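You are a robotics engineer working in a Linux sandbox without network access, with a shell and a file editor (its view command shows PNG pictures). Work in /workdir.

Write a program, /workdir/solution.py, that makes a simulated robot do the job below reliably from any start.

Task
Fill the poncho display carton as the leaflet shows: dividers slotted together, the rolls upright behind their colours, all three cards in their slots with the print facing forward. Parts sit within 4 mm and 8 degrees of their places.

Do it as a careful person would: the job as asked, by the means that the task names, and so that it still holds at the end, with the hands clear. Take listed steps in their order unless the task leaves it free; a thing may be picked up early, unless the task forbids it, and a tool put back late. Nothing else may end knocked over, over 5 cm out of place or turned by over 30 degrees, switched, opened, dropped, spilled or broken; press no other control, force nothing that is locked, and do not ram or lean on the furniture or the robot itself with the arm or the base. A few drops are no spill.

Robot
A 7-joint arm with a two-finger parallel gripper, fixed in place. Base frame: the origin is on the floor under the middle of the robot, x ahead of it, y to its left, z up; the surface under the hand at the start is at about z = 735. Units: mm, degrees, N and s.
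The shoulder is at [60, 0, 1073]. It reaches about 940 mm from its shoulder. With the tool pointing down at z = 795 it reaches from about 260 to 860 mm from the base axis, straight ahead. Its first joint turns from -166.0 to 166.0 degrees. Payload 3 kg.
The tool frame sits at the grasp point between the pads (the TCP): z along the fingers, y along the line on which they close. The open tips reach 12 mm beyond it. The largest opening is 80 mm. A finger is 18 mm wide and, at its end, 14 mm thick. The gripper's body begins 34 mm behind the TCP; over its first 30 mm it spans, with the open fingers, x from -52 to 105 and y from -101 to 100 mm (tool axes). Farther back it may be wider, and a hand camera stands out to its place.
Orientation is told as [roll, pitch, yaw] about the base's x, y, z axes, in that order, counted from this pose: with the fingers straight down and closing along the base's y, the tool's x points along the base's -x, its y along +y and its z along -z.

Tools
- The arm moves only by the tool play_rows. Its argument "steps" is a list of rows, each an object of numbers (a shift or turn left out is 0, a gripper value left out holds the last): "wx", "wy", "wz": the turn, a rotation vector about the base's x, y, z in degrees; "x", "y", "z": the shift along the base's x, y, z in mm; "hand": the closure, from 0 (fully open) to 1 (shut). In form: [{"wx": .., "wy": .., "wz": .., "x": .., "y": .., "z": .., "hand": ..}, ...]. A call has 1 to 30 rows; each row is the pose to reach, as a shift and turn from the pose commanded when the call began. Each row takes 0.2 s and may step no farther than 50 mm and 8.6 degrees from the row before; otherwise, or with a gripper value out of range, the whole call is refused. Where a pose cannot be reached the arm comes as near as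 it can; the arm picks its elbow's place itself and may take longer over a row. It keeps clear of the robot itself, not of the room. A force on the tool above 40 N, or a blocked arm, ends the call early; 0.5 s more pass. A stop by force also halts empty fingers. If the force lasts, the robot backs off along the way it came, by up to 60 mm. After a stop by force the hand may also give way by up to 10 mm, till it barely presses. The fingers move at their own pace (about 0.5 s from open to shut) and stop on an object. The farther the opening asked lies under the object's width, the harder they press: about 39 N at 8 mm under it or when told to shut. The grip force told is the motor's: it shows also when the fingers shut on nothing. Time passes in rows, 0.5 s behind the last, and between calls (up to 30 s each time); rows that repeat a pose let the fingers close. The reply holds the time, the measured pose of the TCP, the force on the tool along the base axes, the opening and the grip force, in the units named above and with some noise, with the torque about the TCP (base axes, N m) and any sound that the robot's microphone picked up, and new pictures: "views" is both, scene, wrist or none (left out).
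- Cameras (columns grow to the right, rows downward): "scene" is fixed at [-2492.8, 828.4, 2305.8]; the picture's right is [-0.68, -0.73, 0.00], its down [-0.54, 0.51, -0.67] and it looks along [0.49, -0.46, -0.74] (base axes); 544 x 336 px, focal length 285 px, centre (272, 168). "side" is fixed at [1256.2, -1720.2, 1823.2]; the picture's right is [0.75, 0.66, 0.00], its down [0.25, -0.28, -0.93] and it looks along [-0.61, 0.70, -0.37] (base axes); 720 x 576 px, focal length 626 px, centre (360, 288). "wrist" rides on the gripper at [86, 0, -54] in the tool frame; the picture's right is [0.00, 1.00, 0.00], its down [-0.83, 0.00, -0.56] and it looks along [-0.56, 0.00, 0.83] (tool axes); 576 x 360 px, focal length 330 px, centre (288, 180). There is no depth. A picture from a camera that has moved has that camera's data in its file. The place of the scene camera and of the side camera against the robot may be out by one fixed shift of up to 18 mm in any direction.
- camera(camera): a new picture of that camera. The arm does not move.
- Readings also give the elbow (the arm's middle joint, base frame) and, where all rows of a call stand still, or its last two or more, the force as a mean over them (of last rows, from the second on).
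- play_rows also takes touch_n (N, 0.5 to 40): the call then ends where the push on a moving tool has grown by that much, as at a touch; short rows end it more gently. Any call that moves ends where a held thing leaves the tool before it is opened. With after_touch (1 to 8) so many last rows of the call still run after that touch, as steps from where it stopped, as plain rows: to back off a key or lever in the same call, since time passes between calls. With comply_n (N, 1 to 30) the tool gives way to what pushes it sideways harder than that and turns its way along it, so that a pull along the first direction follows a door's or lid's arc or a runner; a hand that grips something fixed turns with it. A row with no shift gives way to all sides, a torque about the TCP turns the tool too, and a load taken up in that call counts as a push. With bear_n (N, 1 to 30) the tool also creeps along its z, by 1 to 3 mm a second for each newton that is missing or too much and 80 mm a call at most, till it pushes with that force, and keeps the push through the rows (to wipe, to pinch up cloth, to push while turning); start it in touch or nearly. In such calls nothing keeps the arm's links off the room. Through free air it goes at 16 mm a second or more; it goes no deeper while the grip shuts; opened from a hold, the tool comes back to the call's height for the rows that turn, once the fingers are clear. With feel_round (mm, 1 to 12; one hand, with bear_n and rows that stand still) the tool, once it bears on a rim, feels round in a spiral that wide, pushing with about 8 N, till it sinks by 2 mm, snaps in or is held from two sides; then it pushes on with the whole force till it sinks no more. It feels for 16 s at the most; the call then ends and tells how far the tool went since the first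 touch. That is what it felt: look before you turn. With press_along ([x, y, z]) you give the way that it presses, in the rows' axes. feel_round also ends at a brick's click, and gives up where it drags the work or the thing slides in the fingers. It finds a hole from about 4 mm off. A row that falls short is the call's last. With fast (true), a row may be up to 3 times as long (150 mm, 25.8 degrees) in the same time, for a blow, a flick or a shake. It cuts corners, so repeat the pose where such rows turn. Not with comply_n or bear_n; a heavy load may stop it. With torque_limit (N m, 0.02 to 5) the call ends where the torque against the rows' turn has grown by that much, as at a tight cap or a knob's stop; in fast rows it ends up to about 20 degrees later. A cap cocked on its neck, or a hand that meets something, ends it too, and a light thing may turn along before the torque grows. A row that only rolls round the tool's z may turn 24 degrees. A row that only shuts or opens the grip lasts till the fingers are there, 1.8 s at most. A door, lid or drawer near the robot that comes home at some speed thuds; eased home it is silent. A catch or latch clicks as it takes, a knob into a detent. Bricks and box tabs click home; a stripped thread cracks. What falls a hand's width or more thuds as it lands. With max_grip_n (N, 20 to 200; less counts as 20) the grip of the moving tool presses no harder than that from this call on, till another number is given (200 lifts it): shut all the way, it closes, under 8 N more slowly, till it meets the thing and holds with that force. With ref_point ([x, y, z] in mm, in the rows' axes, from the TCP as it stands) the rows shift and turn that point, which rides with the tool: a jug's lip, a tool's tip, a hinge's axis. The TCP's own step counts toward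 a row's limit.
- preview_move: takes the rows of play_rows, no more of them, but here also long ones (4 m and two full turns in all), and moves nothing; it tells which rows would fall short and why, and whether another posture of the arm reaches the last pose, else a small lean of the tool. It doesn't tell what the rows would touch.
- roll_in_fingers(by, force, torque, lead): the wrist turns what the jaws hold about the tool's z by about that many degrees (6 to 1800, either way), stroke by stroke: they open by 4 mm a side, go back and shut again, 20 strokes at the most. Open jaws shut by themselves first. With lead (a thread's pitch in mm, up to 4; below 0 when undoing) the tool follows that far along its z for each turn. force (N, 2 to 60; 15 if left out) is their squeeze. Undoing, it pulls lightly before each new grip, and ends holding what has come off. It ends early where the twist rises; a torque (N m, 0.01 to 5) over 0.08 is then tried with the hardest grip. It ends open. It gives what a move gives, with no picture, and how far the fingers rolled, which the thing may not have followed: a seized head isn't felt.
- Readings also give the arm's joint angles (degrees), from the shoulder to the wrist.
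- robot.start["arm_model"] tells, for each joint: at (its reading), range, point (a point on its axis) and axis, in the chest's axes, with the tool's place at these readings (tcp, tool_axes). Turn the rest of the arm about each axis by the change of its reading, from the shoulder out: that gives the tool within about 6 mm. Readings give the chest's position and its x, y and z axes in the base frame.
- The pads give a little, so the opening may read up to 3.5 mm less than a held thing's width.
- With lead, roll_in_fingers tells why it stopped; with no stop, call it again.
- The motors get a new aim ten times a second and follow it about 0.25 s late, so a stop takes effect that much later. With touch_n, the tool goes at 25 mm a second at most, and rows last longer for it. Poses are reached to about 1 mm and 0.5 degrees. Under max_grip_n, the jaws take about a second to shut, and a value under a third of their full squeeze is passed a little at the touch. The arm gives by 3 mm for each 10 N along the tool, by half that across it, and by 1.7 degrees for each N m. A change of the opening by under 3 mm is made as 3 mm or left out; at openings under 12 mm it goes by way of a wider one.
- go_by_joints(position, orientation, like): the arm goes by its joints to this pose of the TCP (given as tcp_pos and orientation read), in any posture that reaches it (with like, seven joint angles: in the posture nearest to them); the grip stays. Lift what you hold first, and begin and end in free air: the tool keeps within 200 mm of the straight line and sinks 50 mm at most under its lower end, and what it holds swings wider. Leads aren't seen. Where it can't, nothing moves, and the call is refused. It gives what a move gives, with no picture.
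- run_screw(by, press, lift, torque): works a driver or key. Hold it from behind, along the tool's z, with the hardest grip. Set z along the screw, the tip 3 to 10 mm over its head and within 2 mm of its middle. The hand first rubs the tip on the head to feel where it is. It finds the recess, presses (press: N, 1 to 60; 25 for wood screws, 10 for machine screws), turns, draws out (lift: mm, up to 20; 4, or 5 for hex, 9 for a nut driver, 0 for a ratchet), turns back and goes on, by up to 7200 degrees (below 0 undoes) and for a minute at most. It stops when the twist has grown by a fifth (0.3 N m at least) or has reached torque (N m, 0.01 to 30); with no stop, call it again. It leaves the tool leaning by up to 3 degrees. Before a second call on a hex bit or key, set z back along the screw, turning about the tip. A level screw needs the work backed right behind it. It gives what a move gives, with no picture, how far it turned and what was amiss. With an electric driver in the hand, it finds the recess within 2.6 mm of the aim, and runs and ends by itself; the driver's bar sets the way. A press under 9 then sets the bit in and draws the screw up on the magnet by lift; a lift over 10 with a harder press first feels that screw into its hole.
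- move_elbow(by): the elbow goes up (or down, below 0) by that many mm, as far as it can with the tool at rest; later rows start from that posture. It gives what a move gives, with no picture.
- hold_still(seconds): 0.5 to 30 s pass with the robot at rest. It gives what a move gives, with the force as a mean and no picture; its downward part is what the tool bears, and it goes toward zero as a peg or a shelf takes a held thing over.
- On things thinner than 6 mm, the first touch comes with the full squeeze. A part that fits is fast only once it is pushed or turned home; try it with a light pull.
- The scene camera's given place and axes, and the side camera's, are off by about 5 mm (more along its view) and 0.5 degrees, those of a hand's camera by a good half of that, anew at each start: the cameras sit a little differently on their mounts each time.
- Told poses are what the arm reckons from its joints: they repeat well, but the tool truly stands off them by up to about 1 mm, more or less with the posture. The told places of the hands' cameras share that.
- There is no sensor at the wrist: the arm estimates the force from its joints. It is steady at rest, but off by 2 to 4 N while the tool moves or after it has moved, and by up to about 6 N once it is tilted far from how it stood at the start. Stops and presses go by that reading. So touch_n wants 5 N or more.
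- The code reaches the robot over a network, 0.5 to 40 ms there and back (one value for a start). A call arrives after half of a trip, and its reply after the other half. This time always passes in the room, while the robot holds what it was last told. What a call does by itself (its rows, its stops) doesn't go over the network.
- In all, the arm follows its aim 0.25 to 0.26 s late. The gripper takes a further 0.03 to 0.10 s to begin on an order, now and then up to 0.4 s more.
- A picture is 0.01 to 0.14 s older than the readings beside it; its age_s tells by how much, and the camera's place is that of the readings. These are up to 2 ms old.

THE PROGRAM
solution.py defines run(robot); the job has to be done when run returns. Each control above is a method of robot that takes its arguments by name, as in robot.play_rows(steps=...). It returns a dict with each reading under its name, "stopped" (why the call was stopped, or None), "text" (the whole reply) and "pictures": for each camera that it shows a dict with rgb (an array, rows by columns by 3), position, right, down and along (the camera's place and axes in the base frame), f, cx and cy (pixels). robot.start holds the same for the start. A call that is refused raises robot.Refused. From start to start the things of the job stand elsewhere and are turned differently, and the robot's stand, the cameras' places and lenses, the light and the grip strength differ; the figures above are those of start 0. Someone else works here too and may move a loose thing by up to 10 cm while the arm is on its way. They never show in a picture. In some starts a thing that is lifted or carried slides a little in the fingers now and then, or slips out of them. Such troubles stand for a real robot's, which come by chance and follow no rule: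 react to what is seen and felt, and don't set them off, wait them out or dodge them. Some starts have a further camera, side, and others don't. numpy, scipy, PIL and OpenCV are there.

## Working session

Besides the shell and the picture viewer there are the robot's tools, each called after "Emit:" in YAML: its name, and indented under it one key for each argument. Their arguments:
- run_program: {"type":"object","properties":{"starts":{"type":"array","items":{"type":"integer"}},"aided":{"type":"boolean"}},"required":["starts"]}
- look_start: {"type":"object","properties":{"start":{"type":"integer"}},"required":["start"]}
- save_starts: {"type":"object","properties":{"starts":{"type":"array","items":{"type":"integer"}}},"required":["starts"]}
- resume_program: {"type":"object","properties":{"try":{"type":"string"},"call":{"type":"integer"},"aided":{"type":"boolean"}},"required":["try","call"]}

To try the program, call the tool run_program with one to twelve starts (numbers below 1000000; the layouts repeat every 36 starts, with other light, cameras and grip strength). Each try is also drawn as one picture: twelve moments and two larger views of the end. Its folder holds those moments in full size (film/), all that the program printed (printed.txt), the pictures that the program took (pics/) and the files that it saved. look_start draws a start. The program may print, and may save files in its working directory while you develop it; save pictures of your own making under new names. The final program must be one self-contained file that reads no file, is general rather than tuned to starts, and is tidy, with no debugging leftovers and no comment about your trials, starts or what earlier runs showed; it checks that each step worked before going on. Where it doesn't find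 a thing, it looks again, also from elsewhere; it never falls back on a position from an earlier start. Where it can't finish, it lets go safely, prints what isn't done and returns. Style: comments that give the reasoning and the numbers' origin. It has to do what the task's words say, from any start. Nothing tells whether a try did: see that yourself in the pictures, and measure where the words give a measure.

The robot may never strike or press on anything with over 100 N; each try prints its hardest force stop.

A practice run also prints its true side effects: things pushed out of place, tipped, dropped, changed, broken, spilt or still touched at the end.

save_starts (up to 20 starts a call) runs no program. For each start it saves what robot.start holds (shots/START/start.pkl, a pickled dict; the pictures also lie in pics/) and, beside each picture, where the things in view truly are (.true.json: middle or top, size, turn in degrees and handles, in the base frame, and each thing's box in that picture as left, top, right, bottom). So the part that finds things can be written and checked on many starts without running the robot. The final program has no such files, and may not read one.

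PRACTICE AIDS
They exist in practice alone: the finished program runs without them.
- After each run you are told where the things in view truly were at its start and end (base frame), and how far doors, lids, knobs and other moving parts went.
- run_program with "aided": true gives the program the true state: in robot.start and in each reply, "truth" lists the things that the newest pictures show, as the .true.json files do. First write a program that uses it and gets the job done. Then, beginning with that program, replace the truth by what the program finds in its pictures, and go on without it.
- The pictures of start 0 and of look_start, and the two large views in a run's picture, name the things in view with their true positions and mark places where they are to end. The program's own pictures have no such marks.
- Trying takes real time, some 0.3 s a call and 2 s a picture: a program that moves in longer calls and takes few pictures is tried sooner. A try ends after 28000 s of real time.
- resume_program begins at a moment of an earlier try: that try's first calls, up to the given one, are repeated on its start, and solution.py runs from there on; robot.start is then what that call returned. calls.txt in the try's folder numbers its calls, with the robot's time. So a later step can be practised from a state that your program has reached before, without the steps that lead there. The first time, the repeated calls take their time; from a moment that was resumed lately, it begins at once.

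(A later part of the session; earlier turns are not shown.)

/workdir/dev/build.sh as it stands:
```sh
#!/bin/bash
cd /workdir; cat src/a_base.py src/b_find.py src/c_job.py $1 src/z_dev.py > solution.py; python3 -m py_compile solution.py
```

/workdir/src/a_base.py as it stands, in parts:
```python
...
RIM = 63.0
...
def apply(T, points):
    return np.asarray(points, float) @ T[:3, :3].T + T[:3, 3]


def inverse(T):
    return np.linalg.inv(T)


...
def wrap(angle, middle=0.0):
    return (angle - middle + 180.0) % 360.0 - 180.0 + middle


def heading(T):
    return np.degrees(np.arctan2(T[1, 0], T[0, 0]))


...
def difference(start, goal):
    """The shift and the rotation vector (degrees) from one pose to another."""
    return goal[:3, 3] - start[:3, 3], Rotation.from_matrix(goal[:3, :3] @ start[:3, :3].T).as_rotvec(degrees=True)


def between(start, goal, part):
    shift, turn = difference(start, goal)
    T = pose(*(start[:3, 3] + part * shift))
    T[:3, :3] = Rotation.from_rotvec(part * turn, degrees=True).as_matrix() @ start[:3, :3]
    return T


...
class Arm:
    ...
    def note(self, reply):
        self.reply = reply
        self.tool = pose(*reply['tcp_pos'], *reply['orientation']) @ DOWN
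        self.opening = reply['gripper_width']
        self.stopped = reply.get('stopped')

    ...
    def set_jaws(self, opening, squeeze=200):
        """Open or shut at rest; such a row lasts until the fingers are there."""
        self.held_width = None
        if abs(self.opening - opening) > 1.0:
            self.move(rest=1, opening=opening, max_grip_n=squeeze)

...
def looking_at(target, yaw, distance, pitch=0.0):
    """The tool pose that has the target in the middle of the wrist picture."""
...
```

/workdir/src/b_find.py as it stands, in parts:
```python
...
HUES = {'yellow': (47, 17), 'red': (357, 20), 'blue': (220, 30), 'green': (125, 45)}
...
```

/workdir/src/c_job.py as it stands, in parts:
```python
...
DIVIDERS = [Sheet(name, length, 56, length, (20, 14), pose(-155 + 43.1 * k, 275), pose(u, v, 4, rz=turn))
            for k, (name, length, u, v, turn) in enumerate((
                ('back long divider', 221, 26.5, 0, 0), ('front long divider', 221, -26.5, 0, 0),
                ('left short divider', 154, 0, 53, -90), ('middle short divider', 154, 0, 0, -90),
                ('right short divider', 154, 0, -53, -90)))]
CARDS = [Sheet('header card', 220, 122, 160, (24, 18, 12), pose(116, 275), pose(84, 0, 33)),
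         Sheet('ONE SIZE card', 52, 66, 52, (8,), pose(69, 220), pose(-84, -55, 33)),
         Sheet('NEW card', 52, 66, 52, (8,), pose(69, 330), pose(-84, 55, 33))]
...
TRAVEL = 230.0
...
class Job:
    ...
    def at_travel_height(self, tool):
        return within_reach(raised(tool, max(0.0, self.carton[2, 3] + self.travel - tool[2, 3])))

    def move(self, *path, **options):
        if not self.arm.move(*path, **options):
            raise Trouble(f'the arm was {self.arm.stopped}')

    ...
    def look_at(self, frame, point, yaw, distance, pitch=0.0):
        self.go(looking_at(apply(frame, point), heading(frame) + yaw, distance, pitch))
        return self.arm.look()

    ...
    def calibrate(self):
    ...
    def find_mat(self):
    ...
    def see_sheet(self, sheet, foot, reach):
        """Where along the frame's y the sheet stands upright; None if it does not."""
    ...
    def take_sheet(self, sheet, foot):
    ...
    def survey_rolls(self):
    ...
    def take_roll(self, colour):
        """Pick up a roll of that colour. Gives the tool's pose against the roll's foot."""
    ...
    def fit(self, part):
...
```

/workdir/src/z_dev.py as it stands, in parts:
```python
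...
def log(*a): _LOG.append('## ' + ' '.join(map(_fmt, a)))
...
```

View /tmp/m.png

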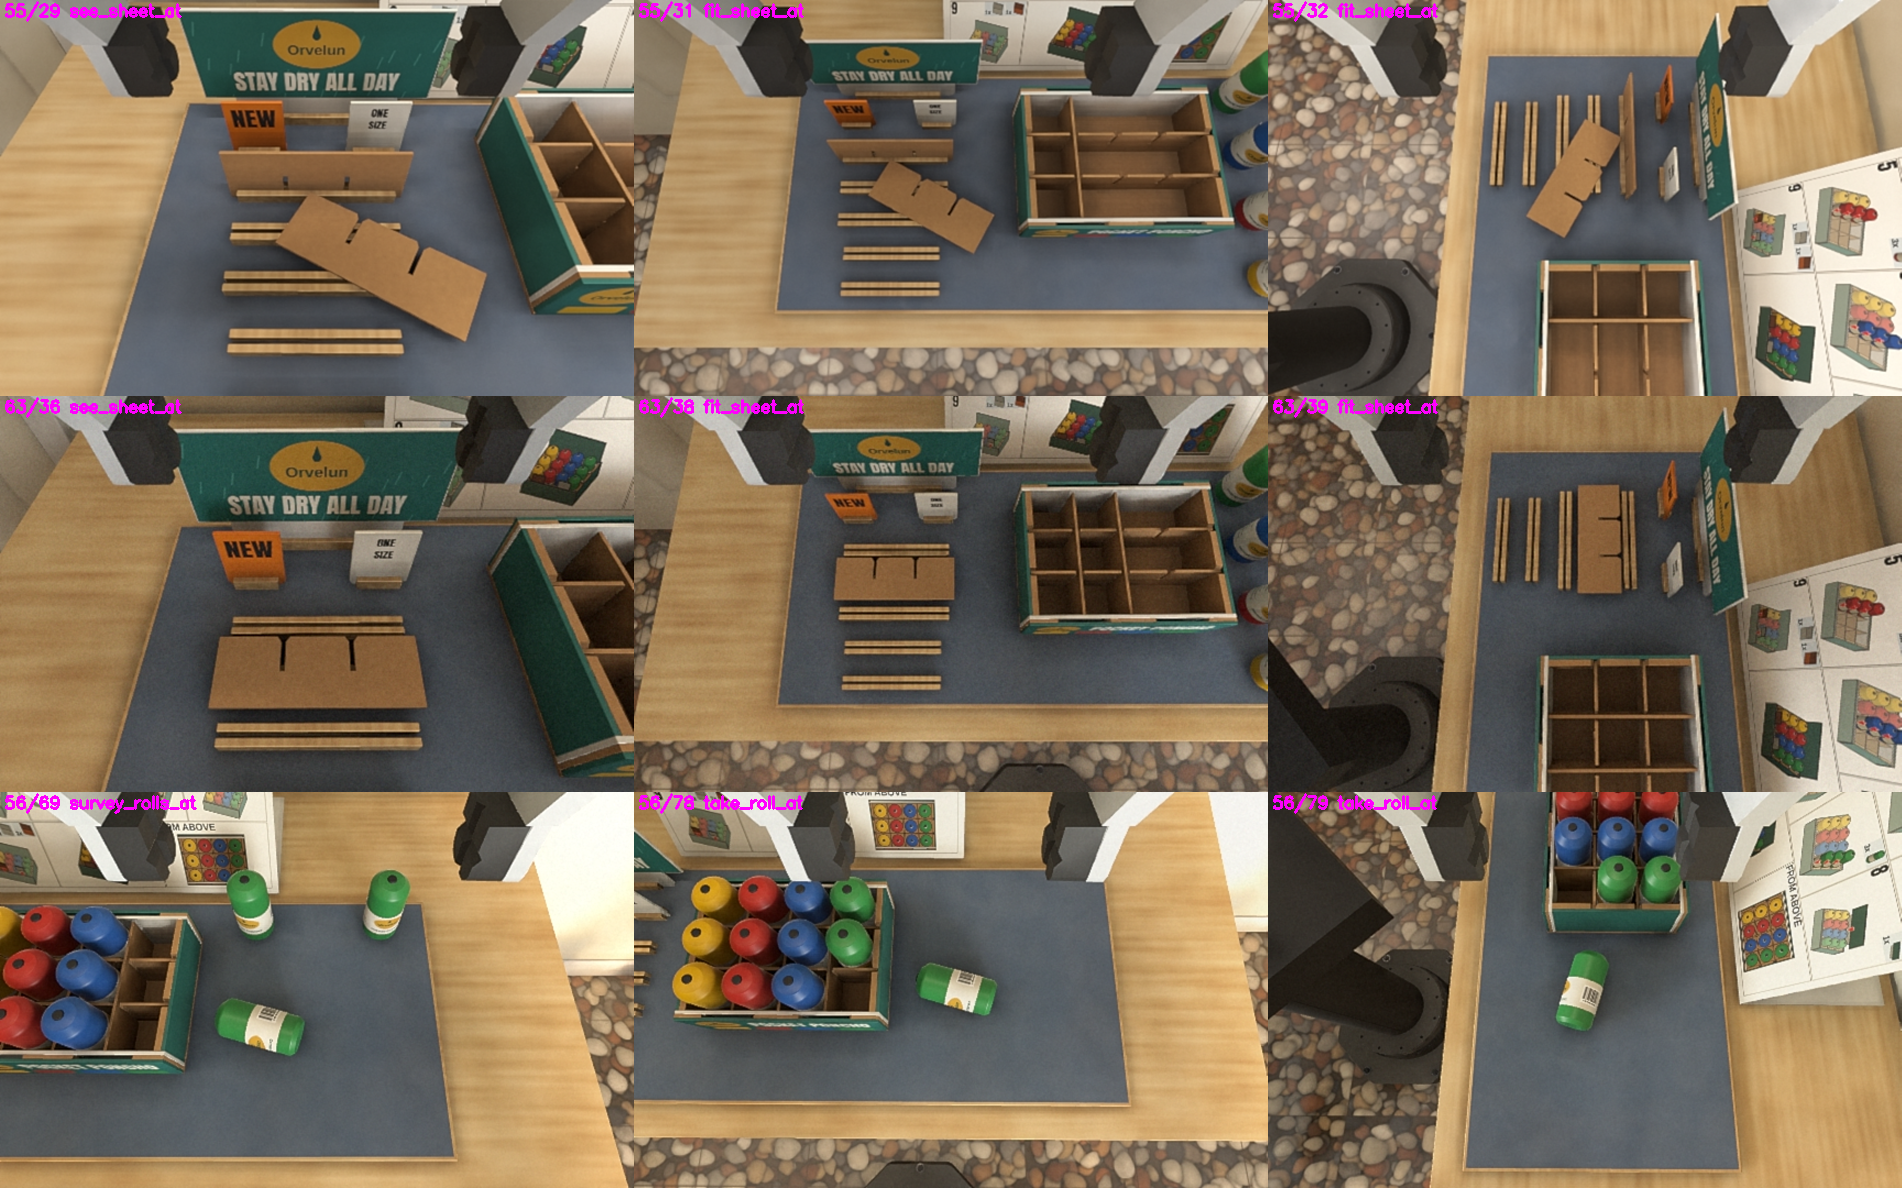

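```bash
cd /workdir && cat > dev/x_drop.py <<'E'


def drop(self, rng, target_yaw):
    arm = self.arm
    start = arm.aim
    high = self.at_travel_height(start)
    goal = looking_at(apply(self.carton, (0, 0, RIM)), heading(self.carton) + target_yaw, 300)
    f = rng.uniform(0, 1.7)
    if f > 1:
        self.move(high); a, b, f = high, goal, f - 1
    else:
        a, b = start, high
    shift, turn = difference(a, b)
    n = int(max(np.linalg.norm(shift) / 40, np.linalg.norm(turn) / 7)) + 1
    rows = []
    for i in range(1, min(n, int(f * n) + 2) + 1):
        T = between(a, b, i / n)
        rows.append(dict(zip(('x', 'y', 'z', 'wx', 'wy', 'wz'), np.concatenate(difference(arm.aim, T)).tolist())))
        if i > f * n: rows[-1]['hand'] = 1 - (arm.held_width + 10) / 80
    arm.held_width = None
    arm.note(arm.robot.play_rows(steps=rows)); arm.aim = T
    where = apply(inverse(self.mat), between(a, b, f)[:3, 3])
    log('DROP', where)
    self.travel = TRAVEL
    arm.set_jaws(80)
    for yaw, distance, pitch in ((0, 430, 30), (90, 430, 30), (0, 400, 5), (90, 400, 5)):
        self.look_at(self.mat, (-50, where[1], 0), yaw, distance, pitch)


def do(self):
    rng = np.random.default_rng(int(self.arm.robot.start['pictures']['wrist']['rgb'].sum()))
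    self.calibrate(); self.find_mat(); self.survey_rolls()
    log('MAT', list(map(float, self.mat.ravel())))
    k = rng.integers(5)
    for part in DIVIDERS[:k]:
        self.fit(part); self.done.append(part.name)
    sheet = DIVIDERS[k]
    grip, side = self.take_sheet(sheet, self.see_sheet(sheet, self.mat @ sheet.stand, 25))
    log('DROPPING', sheet.name)
    drop(self, rng, wrap(side + heading(sheet.seat), 45))
    self.take_roll(rng.choice(list(HUES)))
    log('DROPPING roll')
    drop(self, rng, 45)
    self.survey_rolls()
    self.take_roll(rng.choice(list(HUES)))
    log('DROPPING roll')
    drop(self, rng, 45)
    sheet = CARDS[rng.integers(3)]
    grip, side = self.take_sheet(sheet, self.see_sheet(sheet, self.mat @ sheet.stand, 25))
    log('DROPPING', sheet.name)
    drop(self, rng, side)
Job.do = do
E
dev/build.sh dev/x_drop.py
```

```text
(no output)
```

Emit:
run_program:
  starts: [100,101,102,103,104,105,106,107,108,109]
  aided: true

```text
start 100: the program ran to its end; ended at 276 s after 168 calls; force stops 0; side effects: poncho blue0 on the floor; poncho header is still touched; picture: runs/015_start100/film.png
truly, at the start (base frame, mm): long divider middle [95.0, 484.0, 774.0], turned -45.0 degrees; long divider middle [126.0, 515.0, 774.0], turned -45.0 degrees; short divider middle [156.0, 545.0, 774.0], turned -45.0 degrees; short divider middle [187.0, 576.0, 774.0], turned -45.0 degrees; short divider middle [217.0, 606.0, 774.0], turned -45.0 degrees; yellow poncho roll middle [549.0, 48.0, 796.0], turned -36.0 degrees; yellow poncho roll middle [607.0, 222.0, 796.0], turned -51.0 degrees; yellow poncho roll middle [433.0, 164.0, 796.0], turned -70.0 degrees; red poncho roll middle [607.0, 106.0, 796.0], turned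 -35.0 degrees; red poncho roll middle [665.0, 280.0, 796.0], turned -50.0 degrees; red poncho roll middle [491.0, 222.0, 796.0], turned -69.0 degrees; blue poncho roll middle [665.0, 164.0, 796.0], turned -34.0 degrees; blue poncho roll middle [491.0, 106.0, 796.0], turned -53.0 degrees; blue poncho roll middle [549.0, 280.0, 796.0], turned -68.0 degrees; green poncho roll middle [743.0, 214.0, 796.0], turned 67.0 degrees; green poncho roll middle [549.0, 164.0, 796.0], turned -52.0 degrees
truly, at the end (base frame, mm): long divider middle [419.0, 417.0, 778.0], turned -45.0 degrees; long divider middle [381.0, 379.0, 778.0], turned -45.0 degrees; short divider middle [363.0, 435.0, 778.0], turned -135.0 degrees; short divider middle [187.0, 580.0, 786.0], turned -45.0 degrees; short divider middle [217.0, 606.0, 774.0], turned -45.0 degrees; yellow poncho roll middle [333.0, 226.0, 769.0], turned 57.0 degrees; yellow poncho roll middle [607.0, 222.0, 796.0], turned -51.0 degrees; yellow poncho roll middle [492.0, 152.0, 768.0], turned -90.0 degrees; red poncho roll middle [607.0, 106.0, 796.0], turned -35.0 degrees; red poncho roll middle [665.0, 280.0, 796.0], turned -50.0 degrees; red poncho roll middle [491.0, 222.0, 796.0], turned -69.0 degrees; blue poncho roll middle [797.0, -339.0, 23.0], turned -161.0 degrees; blue poncho roll middle [491.0, 106.0, 796.0], turned -53.0 degrees; blue poncho roll middle [549.0, 280.0, 796.0], turned -68.0 degrees; green poncho roll middle [743.0, 214.0, 796.0], turned 66.0 degrees; green poncho roll middle [631.0, 180.0, 768.0], turned -82.0 degrees
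n the tool changed by as much as was asked; the commanded pose now lies on the row's line, as far along as the tool got

start 101: the program ran to its end; ended at 187 s after 115 calls; force stops 0; side effects: poncho header is still touched; picture: runs/015_start101/film.png
truly, at the start (base frame, mm): long divider middle [95.0, 555.0, 774.0], turned -45.0 degrees; long divider middle [126.0, 585.0, 774.0], turned -45.0 degrees; short divider middle [156.0, 616.0, 774.0], turned -45.0 degrees; short divider middle [187.0, 646.0, 774.0], turned -45.0 degrees; short divider middle [217.0, 677.0, 774.0], turned -45.0 degrees; yellow poncho roll middle [549.0, 119.0, 796.0], turned -36.0 degrees; yellow poncho roll middle [607.0, 293.0, 796.0], turned -51.0 degrees; yellow poncho roll middle [433.0, 235.0, 796.0], turned -70.0 degrees; red poncho roll middle [607.0, 177.0, 796.0], turned -35.0 degrees; red poncho roll middle [665.0, 351.0, 796.0], turned -50.0 degrees; red poncho roll middle [491.0, 293.0, 796.0], turned -69.0 degrees; blue poncho roll middle [665.0, 235.0, 796.0], turned -34.0 degrees; blue poncho roll middle [491.0, 177.0, 796.0], turned -53.0 degrees; blue poncho roll middle [549.0, 351.0, 796.0], turned -68.0 degrees; green poncho roll middle [733.0, 291.0, 796.0], turned 24.0 degrees; green poncho roll middle [549.0, 235.0, 796.0], turned -52.0 degrees
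truly, at the end (base frame, mm): long divider middle [419.0, 489.0, 778.0], turned -45.0 degrees; long divider middle [323.0, 478.0, 821.0], turned -46.0 degrees; short divider middle [156.0, 616.0, 774.0], turned -45.0 degrees; short divider middle [187.0, 646.0, 774.0], turned -45.0 degrees; short divider middle [217.0, 677.0, 774.0], turned -45.0 degrees; yellow poncho roll middle [549.0, 119.0, 796.0], turned -36.0 degrees; yellow poncho roll middle [607.0, 293.0, 796.0], turned -51.0 degrees; yellow poncho roll middle [431.0, 239.0, 796.0], turned -70.0 degrees; red poncho roll middle [607.0, 177.0, 796.0], turned -35.0 degrees; red poncho roll middle [665.0, 351.0, 796.0], turned -50.0 degrees; red poncho roll middle [491.0, 293.0, 796.0], turned -69.0 degrees; blue poncho roll middle [665.0, 235.0, 796.0], turned -34.0 degrees; blue poncho roll middle [488.0, 184.0, 796.0], turned -53.0 degrees; blue poncho roll middle [549.0, 351.0, 796.0], turned -68.0 degrees; green poncho roll middle [733.0, 291.0, 796.0], turned 24.0 degrees; green poncho roll middle [549.0, 235.0, 796.0], turned -52.0 degrees
n the tool changed by as much as was asked; the commanded pose now lies on the row's line, as far along as the tool got

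start 102: the program ran to its end; ended at 336 s after 206 calls; force stops 0; side effects: none; picture: runs/015_start102/film.png
truly, at the start (base frame, mm): short divider middle [192.0, 651.0, 774.0], turned -45.0 degrees; short divider middle [222.0, 682.0, 774.0], turned -45.0 degrees; short divider middle [252.0, 712.0, 774.0], turned -45.0 degrees; yellow poncho roll middle [584.0, 154.0, 796.0], turned -36.0 degrees; yellow poncho roll middle [642.0, 328.0, 796.0], turned -51.0 degrees; yellow poncho roll middle [468.0, 270.0, 796.0], turned -70.0 degrees; red poncho roll middle [642.0, 212.0, 796.0], turned -35.0 degrees; red poncho roll middle [700.0, 386.0, 796.0], turned -50.0 degrees; red poncho roll middle [526.0, 328.0, 796.0], turned -69.0 degrees; blue poncho roll middle [700.0, 270.0, 796.0], turned -34.0 degrees; blue poncho roll middle [526.0, 212.0, 796.0], turned -53.0 degrees; blue poncho roll middle [584.0, 386.0, 796.0], turned -68.0 degrees; green poncho roll middle [758.0, 328.0, 796.0], turned -33.0 degrees; green poncho roll middle [584.0, 270.0, 796.0], turned -52.0 degrees; green poncho roll middle [642.0, 444.0, 796.0], turned -67.0 degrees; header card middle [320.0, 780.0, 807.0], turned -45.0 degrees
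truly, at the end (base frame, mm): long divider middle [453.0, 523.0, 778.0], turned -45.0 degrees; long divider middle [416.0, 485.0, 778.0], turned -45.0 degrees; short divider middle [397.0, 541.0, 778.0], turned -136.0 degrees; short divider middle [434.0, 504.0, 778.0], turned -135.0 degrees; short divider middle [257.0, 607.0, 758.0], turned -80.0 degrees; yellow poncho roll middle [584.0, 154.0, 796.0], turned -36.0 degrees; yellow poncho roll middle [642.0, 328.0, 796.0], turned -51.0 degrees; yellow poncho roll middle [468.0, 270.0, 796.0], turned -70.0 degrees; red poncho roll middle [642.0, 212.0, 796.0], turned -35.0 degrees; red poncho roll middle [700.0, 386.0, 796.0], turned -50.0 degrees; red poncho roll middle [526.0, 328.0, 796.0], turned -69.0 degrees; blue poncho roll middle [700.0, 270.0, 796.0], turned -34.0 degrees; blue poncho roll middle [526.0, 212.0, 796.0], turned -53.0 degrees; blue poncho roll middle [584.0, 386.0, 796.0], turned -68.0 degrees; green poncho roll middle [758.0, 328.0, 796.0], turned -33.0 degrees; green poncho roll middle [584.0, 271.0, 796.0], turned -52.0 degrees

start 103: the program ran to its end; ended at 239 s after 143 calls; force stops 0; side effects: poncho header is still touched; picture: runs/015_start103/film.png
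truly, at the start (base frame, mm): long divider middle [60.0, 520.0, 774.0], turned -45.0 degrees; long divider middle [91.0, 550.0, 774.0], turned -45.0 degrees; short divider middle [121.0, 581.0, 774.0], turned -45.0 degrees; short divider middle [151.0, 611.0, 774.0], turned -45.0 degrees; short divider middle [182.0, 641.0, 774.0], turned -45.0 degrees; yellow poncho roll middle [513.0, 83.0, 796.0], turned -36.0 degrees; yellow poncho roll middle [571.0, 257.0, 796.0], turned -51.0 degrees; yellow poncho roll middle [397.0, 199.0, 796.0], turned -70.0 degrees; red poncho roll middle [571.0, 141.0, 796.0], turned -35.0 degrees; red poncho roll middle [629.0, 315.0, 796.0], turned -50.0 degrees; red poncho roll middle [455.0, 257.0, 796.0], turned -69.0 degrees; blue poncho roll middle [629.0, 199.0, 796.0], turned -34.0 degrees; blue poncho roll middle [455.0, 141.0, 796.0], turned -53.0 degrees; blue poncho roll middle [513.0, 315.0, 796.0], turned -68.0 degrees; green poncho roll middle [697.0, 241.0, 796.0], turned 159.0 degrees; green poncho roll middle [513.0, 199.0, 796.0], turned -52.0 degrees
truly, at the end (base frame, mm): long divider middle [384.0, 452.0, 778.0], turned -45.0 degrees; long divider middle [347.0, 414.0, 778.0], turned -45.0 degrees; short divider middle [209.0, 486.0, 802.0], turned -86.0 degrees; short divider middle [152.0, 612.0, 774.0], turned -45.0 degrees; short divider middle [182.0, 641.0, 774.0], turned -45.0 degrees; yellow poncho roll middle [513.0, 83.0, 796.0], turned -36.0 degrees; yellow poncho roll middle [571.0, 257.0, 796.0], turned -51.0 degrees; yellow poncho roll middle [399.0, 201.0, 796.0], turned -70.0 degrees; red poncho roll middle [571.0, 141.0, 796.0], turned -35.0 degrees; red poncho roll middle [629.0,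 315.0, 796.0], turned -50.0 degrees; red poncho roll middle [455.0, 257.0, 796.0], turned -69.0 degrees; blue poncho roll middle [629.0, 199.0, 796.0], turned -34.0 degrees; blue poncho roll middle [455.0, 141.0, 796.0], turned -53.0 degrees; blue poncho roll middle [513.0, 315.0, 796.0], turned -68.0 degrees; green poncho roll middle [697.0, 241.0, 796.0], turned 159.0 degrees; green poncho roll middle [365.0, 362.0, 772.0], turned 45.0 degrees
n the tool changed by as much as was asked; the commanded pose now lies on the row's line, as far along as the tool got

start 104: the program ran to its end; ended at 367 s after 222 calls; force stops 0; side effects: none; picture: runs/015_start104/film.png
truly, at the start (base frame, mm): long divider middle [460.0, 225.0, 774.0], turned -90.0 degrees; long divider middle [503.0, 225.0, 774.0], turned -90.0 degrees; short divider middle [546.0, 225.0, 774.0], turned -90.0 degrees; short divider middle [589.0, 225.0, 774.0], turned -90.0 degrees; short divider middle [632.0, 225.0, 774.0], turned -90.0 degrees; yellow poncho roll middle [472.0, -404.0, 796.0], turned -81.0 degrees; yellow poncho roll middle [636.0, -322.0, 796.0], turned -96.0 degrees; yellow poncho roll middle [472.0, -240.0, 796.0], turned -115.0 degrees; red poncho roll middle [554.0, -404.0, 796.0], turned -80.0 degrees; red poncho roll middle [718.0, -322.0, 796.0], turned -95.0 degrees; red poncho roll middle [554.0, -240.0, 796.0], turned -114.0 degrees; blue poncho roll middle [636.0, -404.0, 796.0], turned -79.0 degrees; blue poncho roll middle [472.0, -322.0, 796.0], turned -98.0 degrees; blue poncho roll middle [636.0, -240.0, 796.0], turned -113.0 degrees; green poncho roll middle [718.0, -404.0, 796.0], turned -78.0 degrees; green poncho roll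 middle [554.0, -322.0, 796.0], turned -97.0 degrees
truly, at the end (base frame, mm): long divider middle [643.0, -51.0, 778.0], turned -90.0 degrees; long divider middle [590.0, -51.0, 778.0], turned -90.0 degrees; short divider middle [617.0, 2.0, 778.0], turned 180.0 degrees; short divider middle [616.0, -51.0, 778.0], turned 180.0 degrees; short divider middle [529.0, 95.0, 747.0], turned -163.0 degrees; yellow poncho roll middle [472.0, -404.0, 796.0], turned -81.0 degrees; yellow poncho roll middle [636.0, -322.0, 796.0], turned -96.0 degrees; yellow poncho roll middle [472.0, -240.0, 796.0], turned -115.0 degrees; red poncho roll middle [554.0, -404.0, 796.0], turned -80.0 degrees; red poncho roll middle [718.0, -322.0, 796.0], turned -95.0 degrees; red poncho roll middle [556.0, -205.0, 797.0], turned -118.0 degrees; blue poncho roll middle [636.0, -404.0, 796.0], turned -79.0 degrees; blue poncho roll middle [471.0, -322.0, 796.0], turned -98.0 degrees; blue poncho roll middle [636.0, -240.0, 796.0], turned -113.0 degrees; green poncho roll middle [718.0, -404.0, 796.0], turned -78.0 degrees; green poncho roll middle [517.0, -318.0, 769.0], turned -167.0 degrees

start 105: the program ran to its end; ended at 233 s after 145 calls; force stops 0; side effects: none; picture: runs/015_start105/film.png
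truly, at the start (base frame, mm): long divider middle [131.0, 590.0, 774.0], turned -45.0 degrees; long divider middle [161.0, 621.0, 774.0], turned -45.0 degrees; short divider middle [192.0, 651.0, 774.0], turned -45.0 degrees; short divider middle [222.0, 682.0, 774.0], turned -45.0 degrees; short divider middle [252.0, 712.0, 774.0], turned -45.0 degrees; yellow poncho roll middle [601.0, 153.0, 796.0], turned 143.0 degrees; yellow poncho roll middle [639.0, 315.0, 796.0], turned 84.0 degrees; yellow poncho roll middle [473.0, 261.0, 796.0], turned -45.0 degrees; red poncho roll middle [642.0, 212.0, 796.0], turned -35.0 degrees; red poncho roll middle [696.0, 370.0, 796.0], turned -152.0 degrees; red poncho roll middle [526.0, 328.0, 796.0], turned -69.0 degrees; blue poncho roll middle [702.0, 254.0, 796.0], turned 66.0 degrees; blue poncho roll middle [539.0, 212.0, 796.0], turned 46.0 degrees; blue poncho roll middle [584.0, 386.0, 796.0], turned -68.0 degrees; green poncho roll middle [758.0, 328.0, 796.0], turned -33.0 degrees; green poncho roll middle [584.0, 270.0, 796.0], turned -52.0 degrees
truly, at the end (base frame, mm): long divider middle [456.0, 526.0, 778.0], turned -45.0 degrees; long divider middle [419.0, 488.0, 778.0], turned -45.0 degrees; short divider middle [399.0, 544.0, 778.0], turned -135.0 degrees; short divider middle [361.0, 376.0, 774.0], turned -45.0 degrees; short divider middle [253.0, 712.0, 774.0], turned -45.0 degrees; yellow poncho roll middle [601.0, 153.0, 796.0], turned 143.0 degrees; yellow poncho roll middle [639.0, 315.0, 796.0], turned 84.0 degrees; yellow poncho roll middle [473.0, 261.0, 796.0], turned -45.0 degrees; red poncho roll middle [642.0, 212.0, 796.0], turned -35.0 degrees; red poncho roll middle [697.0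, 370.0, 796.0], turned -153.0 degrees; red poncho roll middle [526.0, 328.0, 796.0], turned -69.0 degrees; blue poncho roll middle [702.0, 254.0, 796.0], turned 66.0 degrees; blue poncho roll middle [539.0, 212.0, 796.0], turned 46.0 degrees; blue poncho roll middle [584.0, 386.0, 796.0], turned -68.0 degrees; green poncho roll middle [758.0, 328.0, 796.0], turned -33.0 degrees; green poncho roll middle [584.0, 270.0, 796.0], turned -52.0 degrees
raise Trouble(f'the {sheet.name} is not in its stand')
<run_path>.Trouble: the middle short divider is not in its stand

start 106: the program ran to its end; ended at 269 s after 165 calls; force stops 0; side effects: poncho header is still touched; picture: runs/015_start106/film.png
truly, at the start (base frame, mm): long divider middle [460.0, 225.0, 774.0], turned -90.0 degrees; long divider middle [503.0, 225.0, 774.0], turned -90.0 degrees; short divider middle [546.0, 225.0, 774.0], turned -90.0 degrees; short divider middle [589.0, 225.0, 774.0], turned -90.0 degrees; short divider middle [632.0, 225.0, 774.0], turned -90.0 degrees; yellow poncho roll middle [472.0, -404.0, 796.0], turned -81.0 degrees; yellow poncho roll middle [636.0, -322.0, 796.0], turned -96.0 degrees; yellow poncho roll middle [472.0, -240.0, 796.0], turned -115.0 degrees; red poncho roll middle [554.0, -404.0, 796.0], turned -80.0 degrees; red poncho roll middle [718.0, -322.0, 796.0], turned -95.0 degrees; red poncho roll middle [559.0, -223.0, 796.0], turned -16.0 degrees; blue poncho roll middle [639.0, -390.0, 796.0], turned -82.0 degrees; blue poncho roll middle [472.0, -322.0, 796.0], turned -98.0 degrees; blue poncho roll middle [636.0, -240.0, 796.0], turned -113.0 degrees; green poncho roll middle [718.0, -404.0, 796.0], turned -78.0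 degrees; green poncho roll middle [554.0, -322.0, 796.0], turned -97.0 degrees
truly, at the end (base frame, mm): short divider middle [560.0, 144.0, 758.0], turned -124.0 degrees; short divider middle [632.0, 225.0, 774.0], turned -90.0 degrees; yellow poncho roll middle [472.0, -404.0, 796.0], turned -81.0 degrees; yellow poncho roll middle [636.0, -322.0, 796.0], turned -96.0 degrees; yellow poncho roll middle [472.0, -240.0, 796.0], turned -115.0 degrees; red poncho roll middle [554.0, -404.0, 796.0], turned -80.0 degrees; red poncho roll middle [718.0, -322.0, 796.0], turned -95.0 degrees; red poncho roll middle [559.0, -223.0, 796.0], turned -16.0 degrees; blue poncho roll middle [639.0, -390.0, 796.0], turned -82.0 degrees; blue poncho roll middle [703.0, -189.0, 768.0], turned 103.0 degrees; blue poncho roll middle [636.0, -240.0, 796.0], turned -113.0 degrees; green poncho roll middle [718.0, -404.0, 796.0], turned -78.0 degrees; green poncho roll middle [554.0, -322.0, 796.0], turned -97.0 degrees; green poncho roll middle [718.0, -241.0, 796.0], turned -112.0 degrees; header card middle [732.0, 225.0, 807.0], turned -90.0 degrees; orange card middle [683.0, 280.0, 779.0], turned -90.0 degrees
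n the tool changed by as much as was asked; the commanded pose now lies on the row's line, as far along as the tool got

start 107: the program ran to its end; ended at 276 s after 168 calls; force stops 0; side effects: poncho header is still touched; picture: runs/015_start107/film.png
truly, at the start (base frame, mm): long divider middle [25.0, 626.0, 774.0], turned -45.0 degrees; long divider middle [55.0, 656.0, 774.0], turned -45.0 degrees; short divider middle [86.0, 687.0, 774.0], turned -45.0 degrees; short divider middle [116.0, 717.0, 774.0], turned -45.0 degrees; short divider middle [146.0, 747.0, 774.0], turned -45.0 degrees; yellow poncho roll middle [478.0, 189.0, 796.0], turned -36.0 degrees; yellow poncho roll middle [536.0, 363.0, 796.0], turned -51.0 degrees; yellow poncho roll middle [362.0, 305.0, 796.0], turned -70.0 degrees; red poncho roll middle [536.0, 247.0, 796.0], turned -35.0 degrees; red poncho roll middle [589.0, 405.0, 796.0], turned -35.0 degrees; red poncho roll middle [420.0, 363.0, 796.0], turned -69.0 degrees; blue poncho roll middle [594.0, 305.0, 796.0], turned -34.0 degrees; blue poncho roll middle [420.0, 247.0, 796.0], turned -53.0 degrees; blue poncho roll middle [478.0, 421.0, 796.0], turned -68.0 degrees; green poncho roll middle [652.0, 363.0, 796.0], turned -33.0 degrees; green poncho roll middle [478.0, 305.0, 796.0], turned -52.0 degrees
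truly, at the end (base frame, mm): long divider middle [349.0, 558.0, 778.0], turned -45.0 degrees; long divider middle [312.0, 521.0, 778.0], turned -45.0 degrees; short divider middle [294.0, 578.0, 778.0], turned -135.0 degrees; short divider middle [148.0, 638.0, 758.0], turned -88.0 degrees; short divider middle [147.0, 748.0, 774.0], turned -45.0 degrees; yellow poncho roll middle [478.0, 190.0, 796.0], turned -36.0 degrees; yellow poncho roll middle [536.0, 363.0, 796.0], turned -51.0 degrees; yellow poncho roll middle [362.0, 306.0, 796.0], turned -70.0 degrees; red poncho roll middle [536.0, 248.0, 796.0], turned -35.0 degrees; red poncho roll middle [589.0, 405.0, 796.0], turned -35.0 degrees; red poncho roll middle [421.0, 365.0, 796.0], turned -69.0 degrees; blue poncho roll middle [594.0, 305.0, 796.0], turned -34.0 degrees; blue poncho roll middle [420.0, 248.0, 796.0], turned -53.0 degrees; blue poncho roll middle [478.0, 421.0, 796.0], turned -68.0 degrees; green poncho roll middle [652.0, 363.0, 796.0], turned -33.0 degrees; green poncho roll middle [478.0, 306.0, 796.0], turned -52.0 degrees
n the tool changed by as much as was asked; the commanded pose now lies on the row's line, as far along as the tool got

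start 108: the program ran to its end; ended at 281 s after 168 calls; force stops 0; side effects: poncho header is still touched; picture: runs/015_start108/film.png
truly, at the start (base frame, mm): long divider middle [95.0, 555.0, 774.0], turned -45.0 degrees; long divider middle [126.0, 585.0, 774.0], turned -45.0 degrees; short divider middle [156.0, 616.0, 774.0], turned -45.0 degrees; short divider middle [187.0, 646.0, 774.0], turned -45.0 degrees; short divider middle [217.0, 677.0, 774.0], turned -45.0 degrees; yellow poncho roll middle [549.0, 119.0, 796.0], turned -36.0 degrees; yellow poncho roll middle [611.0, 281.0, 796.0], turned 66.0 degrees; yellow poncho roll middle [433.0, 235.0, 796.0], turned -70.0 degrees; red poncho roll middle [607.0, 177.0, 796.0], turned -35.0 degrees; red poncho roll middle [665.0, 351.0, 796.0], turned -50.0 degrees; red poncho roll middle [491.0, 293.0, 796.0], turned -69.0 degrees; blue poncho roll middle [665.0, 235.0, 796.0], turned -34.0 degrees; blue poncho roll middle [491.0, 177.0, 796.0], turned -53.0 degrees; blue poncho roll middle [549.0, 351.0, 796.0], turned -68.0 degrees; green poncho roll middle [722.0, 282.0, 796.0], turned 55.0 degrees; green poncho roll middle [549.0, 235.0, 796.0], turned -52.0 degrees
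truly, at the end (base frame, mm): long divider middle [419.0, 488.0, 778.0], turned -45.0 degrees; long divider middle [381.0, 450.0, 778.0], turned -45.0 degrees; short divider middle [362.0, 506.0, 778.0], turned -135.0 degrees; short divider middle [157.0, 636.0, 759.0], turned -45.0 degrees; short divider middle [217.0, 677.0, 774.0], turned -45.0 degrees; yellow poncho roll middle [549.0, 119.0, 796.0], turned -36.0 degrees; yellow poncho roll middle [611.0, 281.0, 796.0], turned 65.0 degrees; yellow poncho roll middle [431.0, 250.0, 796.0], turned -70.0 degrees; red poncho roll middle [607.0, 177.0, 796.0], turned -35.0 degrees; red poncho roll middle [665.0, 351.0, 796.0], turned -50.0 degrees; red poncho roll middle [490.0, 297.0, 796.0], turned -74.0 degrees; blue poncho roll middle [665.0, 235.0, 796.0], turned -34.0 degrees; blue poncho roll middle [491.0, 177.0, 796.0], turned -53.0 degrees; blue poncho roll middle [549.0, 351.0, 796.0], turned -68.0 degrees; green poncho roll middle [722.0, 282.0, 796.0], turned 55.0 degrees; green poncho roll middle [549.0, 235.0, 796.0], turned -52.0 degrees
n the tool changed by as much as was asked; the commanded pose now lies on the row's line, as far along as the tool got

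start 109: the program ran to its end; ended at 323 s after 194 calls; force stops 0; side effects: poncho header is still touched; picture: runs/015_start109/film.png
truly, at the start (base frame, mm): long divider middle [95.0, 555.0, 774.0], turned -45.0 degrees; long divider middle [126.0, 585.0, 774.0], turned -45.0 degrees; short divider middle [156.0, 616.0, 774.0], turned -45.0 degrees; short divider middle [187.0, 646.0, 774.0], turned -45.0 degrees; short divider middle [217.0, 677.0, 774.0], turned -45.0 degrees; yellow poncho roll middle [549.0, 119.0, 796.0], turned -36.0 degrees; yellow poncho roll middle [607.0, 293.0, 796.0], turned -51.0 degrees; yellow poncho roll middle [433.0, 235.0, 796.0], turned -70.0 degrees; red poncho roll middle [613.0, 161.0, 796.0], turned 86.0 degrees; red poncho roll middle [665.0, 351.0, 796.0], turned -50.0 degrees; red poncho roll middle [491.0, 293.0, 796.0], turned -69.0 degrees; blue poncho roll middle [665.0, 235.0, 796.0], turned -34.0 degrees; blue poncho roll middle [491.0, 177.0, 796.0], turned -53.0 degrees; blue poncho roll middle [549.0, 351.0, 796.0], turned -68.0 degrees; green poncho roll middle [740.0, 286.0, 796.0], turned -80.0 degrees; green poncho roll middle [549.0, 235.0, 796.0], turned -52.0 degrees
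truly, at the end (base frame, mm): long divider middle [418.0, 488.0, 778.0], turned -45.0 degrees; long divider middle [380.0, 451.0, 778.0], turned -45.0 degrees; short divider middle [362.0, 507.0, 778.0], turned -135.0 degrees; short divider middle [399.0, 470.0, 778.0], turned -135.0 degrees; short divider middle [325.0, 488.0, 811.0], turned -105.0 degrees; yellow poncho roll middle [549.0, 119.0, 796.0], turned -36.0 degrees; yellow poncho roll middle [607.0, 293.0, 796.0], turned -51.0 degrees; yellow poncho roll middle [421.0, 284.0, 796.0], turned -70.0 degrees; red poncho roll middle [613.0, 161.0, 796.0], turned 86.0 degrees; red poncho roll middle [665.0, 351.0, 796.0], turned -50.0 degrees; red poncho roll middle [490.0, 294.0, 796.0], turned -69.0 degrees; blue poncho roll middle [665.0, 235.0, 796.0], turned -34.0 degrees; blue poncho roll middle [491.0, 177.0, 796.0], turned -53.0 degrees; blue poncho roll middle [549.0, 351.0, 796.0], turned -68.0 degrees; green poncho roll middle [740.0, 286.0, 796.0], turned -80.0 degrees; green poncho roll middle [549.0, 235.0, 796.0], turned -52.0 degrees
n the tool changed by as much as was asked; the commanded pose now lies on the row's line, as far along as the tool got
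```

```bash
cd /workdir; python3 dev/sum.py 015 | sed 's/MAT \[[^]]*//g; s/Traceback (most recent call last)://' | cut -c1-520; sed -n '/grip header/,$p' runs/015_start101/log.txt | head -5 | cut -c1-200
```

```text
015_start100 168 [21] ] DROPPING middle short divider [108] DROP [-25.7  274.95 138.42] [126] DROPPING roll [127  heard: thud] [127] DROP [-144.24 -190.57  214.75] rolls 11 filled 0 rolls 11 filled 0 rolls 11 filled 0 [150] DROPPING roll [152] DROP [-105.56 -221.42  242.26] [154  heard: thud, thud] [168]  <run_path>.Trouble: the arm was stopped in row 4: the force on the tool changed by as much as was asked; the commanded pose now lies on the row's line
015_start101 115 [21] ] DROPPING front long divider [59  heard: thud] [59] DROP [-48.7   72.1  253.46] [76] DROPPING roll [78  heard: thud] [78] DROP [-128.09 -167.28  234.72] [97] DROPPING roll [99  heard: thud] [99] DROP [-142.25 -270.99  230.19] [115]  <run_path>.Trouble: the arm was stopped in row 4: the force on the tool changed by as much as was asked; the commanded pose now lies on the row's line
015_start102 206 [25] ] DROPPING right short divider [138  heard: thud] [138] DROP [-31.44 174.97 251.74] [155] DROPPING roll [156] DROP [-142.9  -272.14  116.89] [176] DROPPING roll [177  heard: thud] [177] DROP [ -60.83 -271.97  226.87] g6/90/18/24 [196] DROPPING header card [197  heard: thud] [197] DROP [ 96.47 251.   270.52]
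015_start103 143 rack [0.42 0.08 0.  ] 0.30 [25] ] DROPPING left short divider [88] DROP [-75.26 153.99 252.37] [105] DROPPING roll [106  heard: thud] [106] DROP [-143.91 -189.63  198.54] [125] DROPPING roll [127] DROP [ -60.86 -178.31  241.92] [143]  <run_path>.Trouble: the arm was stopped in row 4: the force on the tool changed by as much as was asked; the commanded pose now lies on the row's line
015_start104 222 [25] ] L-0.2 [150] DROPPING right short divider [152  heard: thud] [152] DROP [-53.44  96.65 254.13] [169] DROPPING roll [170  heard: thud] [170] DROP [-143.16 -271.9   165.78] [190] DROPPING roll [192] DROP [ -60.7  -232.9   235.01] [211] DROPPING header card [212] DROP [116.   275.21 146.96]
015_start105 145 [21] ] [119] TROUBLE middle short divider it slipped out of the fingers [121  heard: thud] sheet(middle_short_divider,6.24,-19.79,0.12) sheet(middle_short_divider,6.87,-3.23,0.08) [128] SHEET GONE [132] TROUBLE middle short divider the middle short divider is not in its stand sheet(middle_short_divider,6.19,-18.71,0.12) sheet(middle_short_divider,6.87,-3.21,0.07) [141] SHEET GONE [145] TROUBLE middle short divider the middle short divider is not in its stand [145]  <run_path>.Trouble: the middle sh
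015_start106 165 [21] ] DROPPING middle short divider [109] DROP [-44.34 185.41 251.42] [126] DROPPING roll [127] DROP [-142.79 -271.6   136.17] [147] DROPPING roll [149] DROP [-114.34 -196.94  239.41] [165]  <run_path>.Trouble: the arm was stopped in row 4: the force on the tool changed by as much as was asked; the commanded pose now lies on the row's line
015_start107 168 [25] ] DROPPING middle short divider [113  heard: thud] [113] DROP [-47.45 169.39 251.91] [130] DROPPING roll [131  heard: thud] [131] DROP [ -61.92 -190.38  189.3 ] [150] DROPPING roll [151] DROP [ -59.95 -190.23  137.07] [168]  <run_path>.Trouble: the arm was stopped in row 4: the force on the tool changed by as much as was asked; the commanded pose now lies on the row's line
015_start108 168 [25] ] DROPPING middle short divider [112  heard: thud] [112] DROP [-25.7  274.74 239.38] [129] DROPPING roll [131  heard: thud] [131] DROP [-133.03 -174.85  233.23] [150] DROPPING roll [152] DROP [ -60.01 -127.34  243.05] [168]  <run_path>.Trouble: the arm was stopped in row 4: the force on the tool changed by as much as was asked; the commanded pose now lies on the row's line
015_start109 194 [25] ] DROPPING right short divider [138  heard: thud] [138] DROP [-57.18  87.62 254.42] [155] DROPPING roll [156] DROP [ -61.12 -190.05  165.32] [176] DROPPING roll [178  heard: thud] [178] DROP [-119.21 -152.87  237.67] [194]  <run_path>.Trouble: the arm was stopped in row 4: the force on the tool changed by as much as was asked; the commanded pose now lies on the row's line
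```

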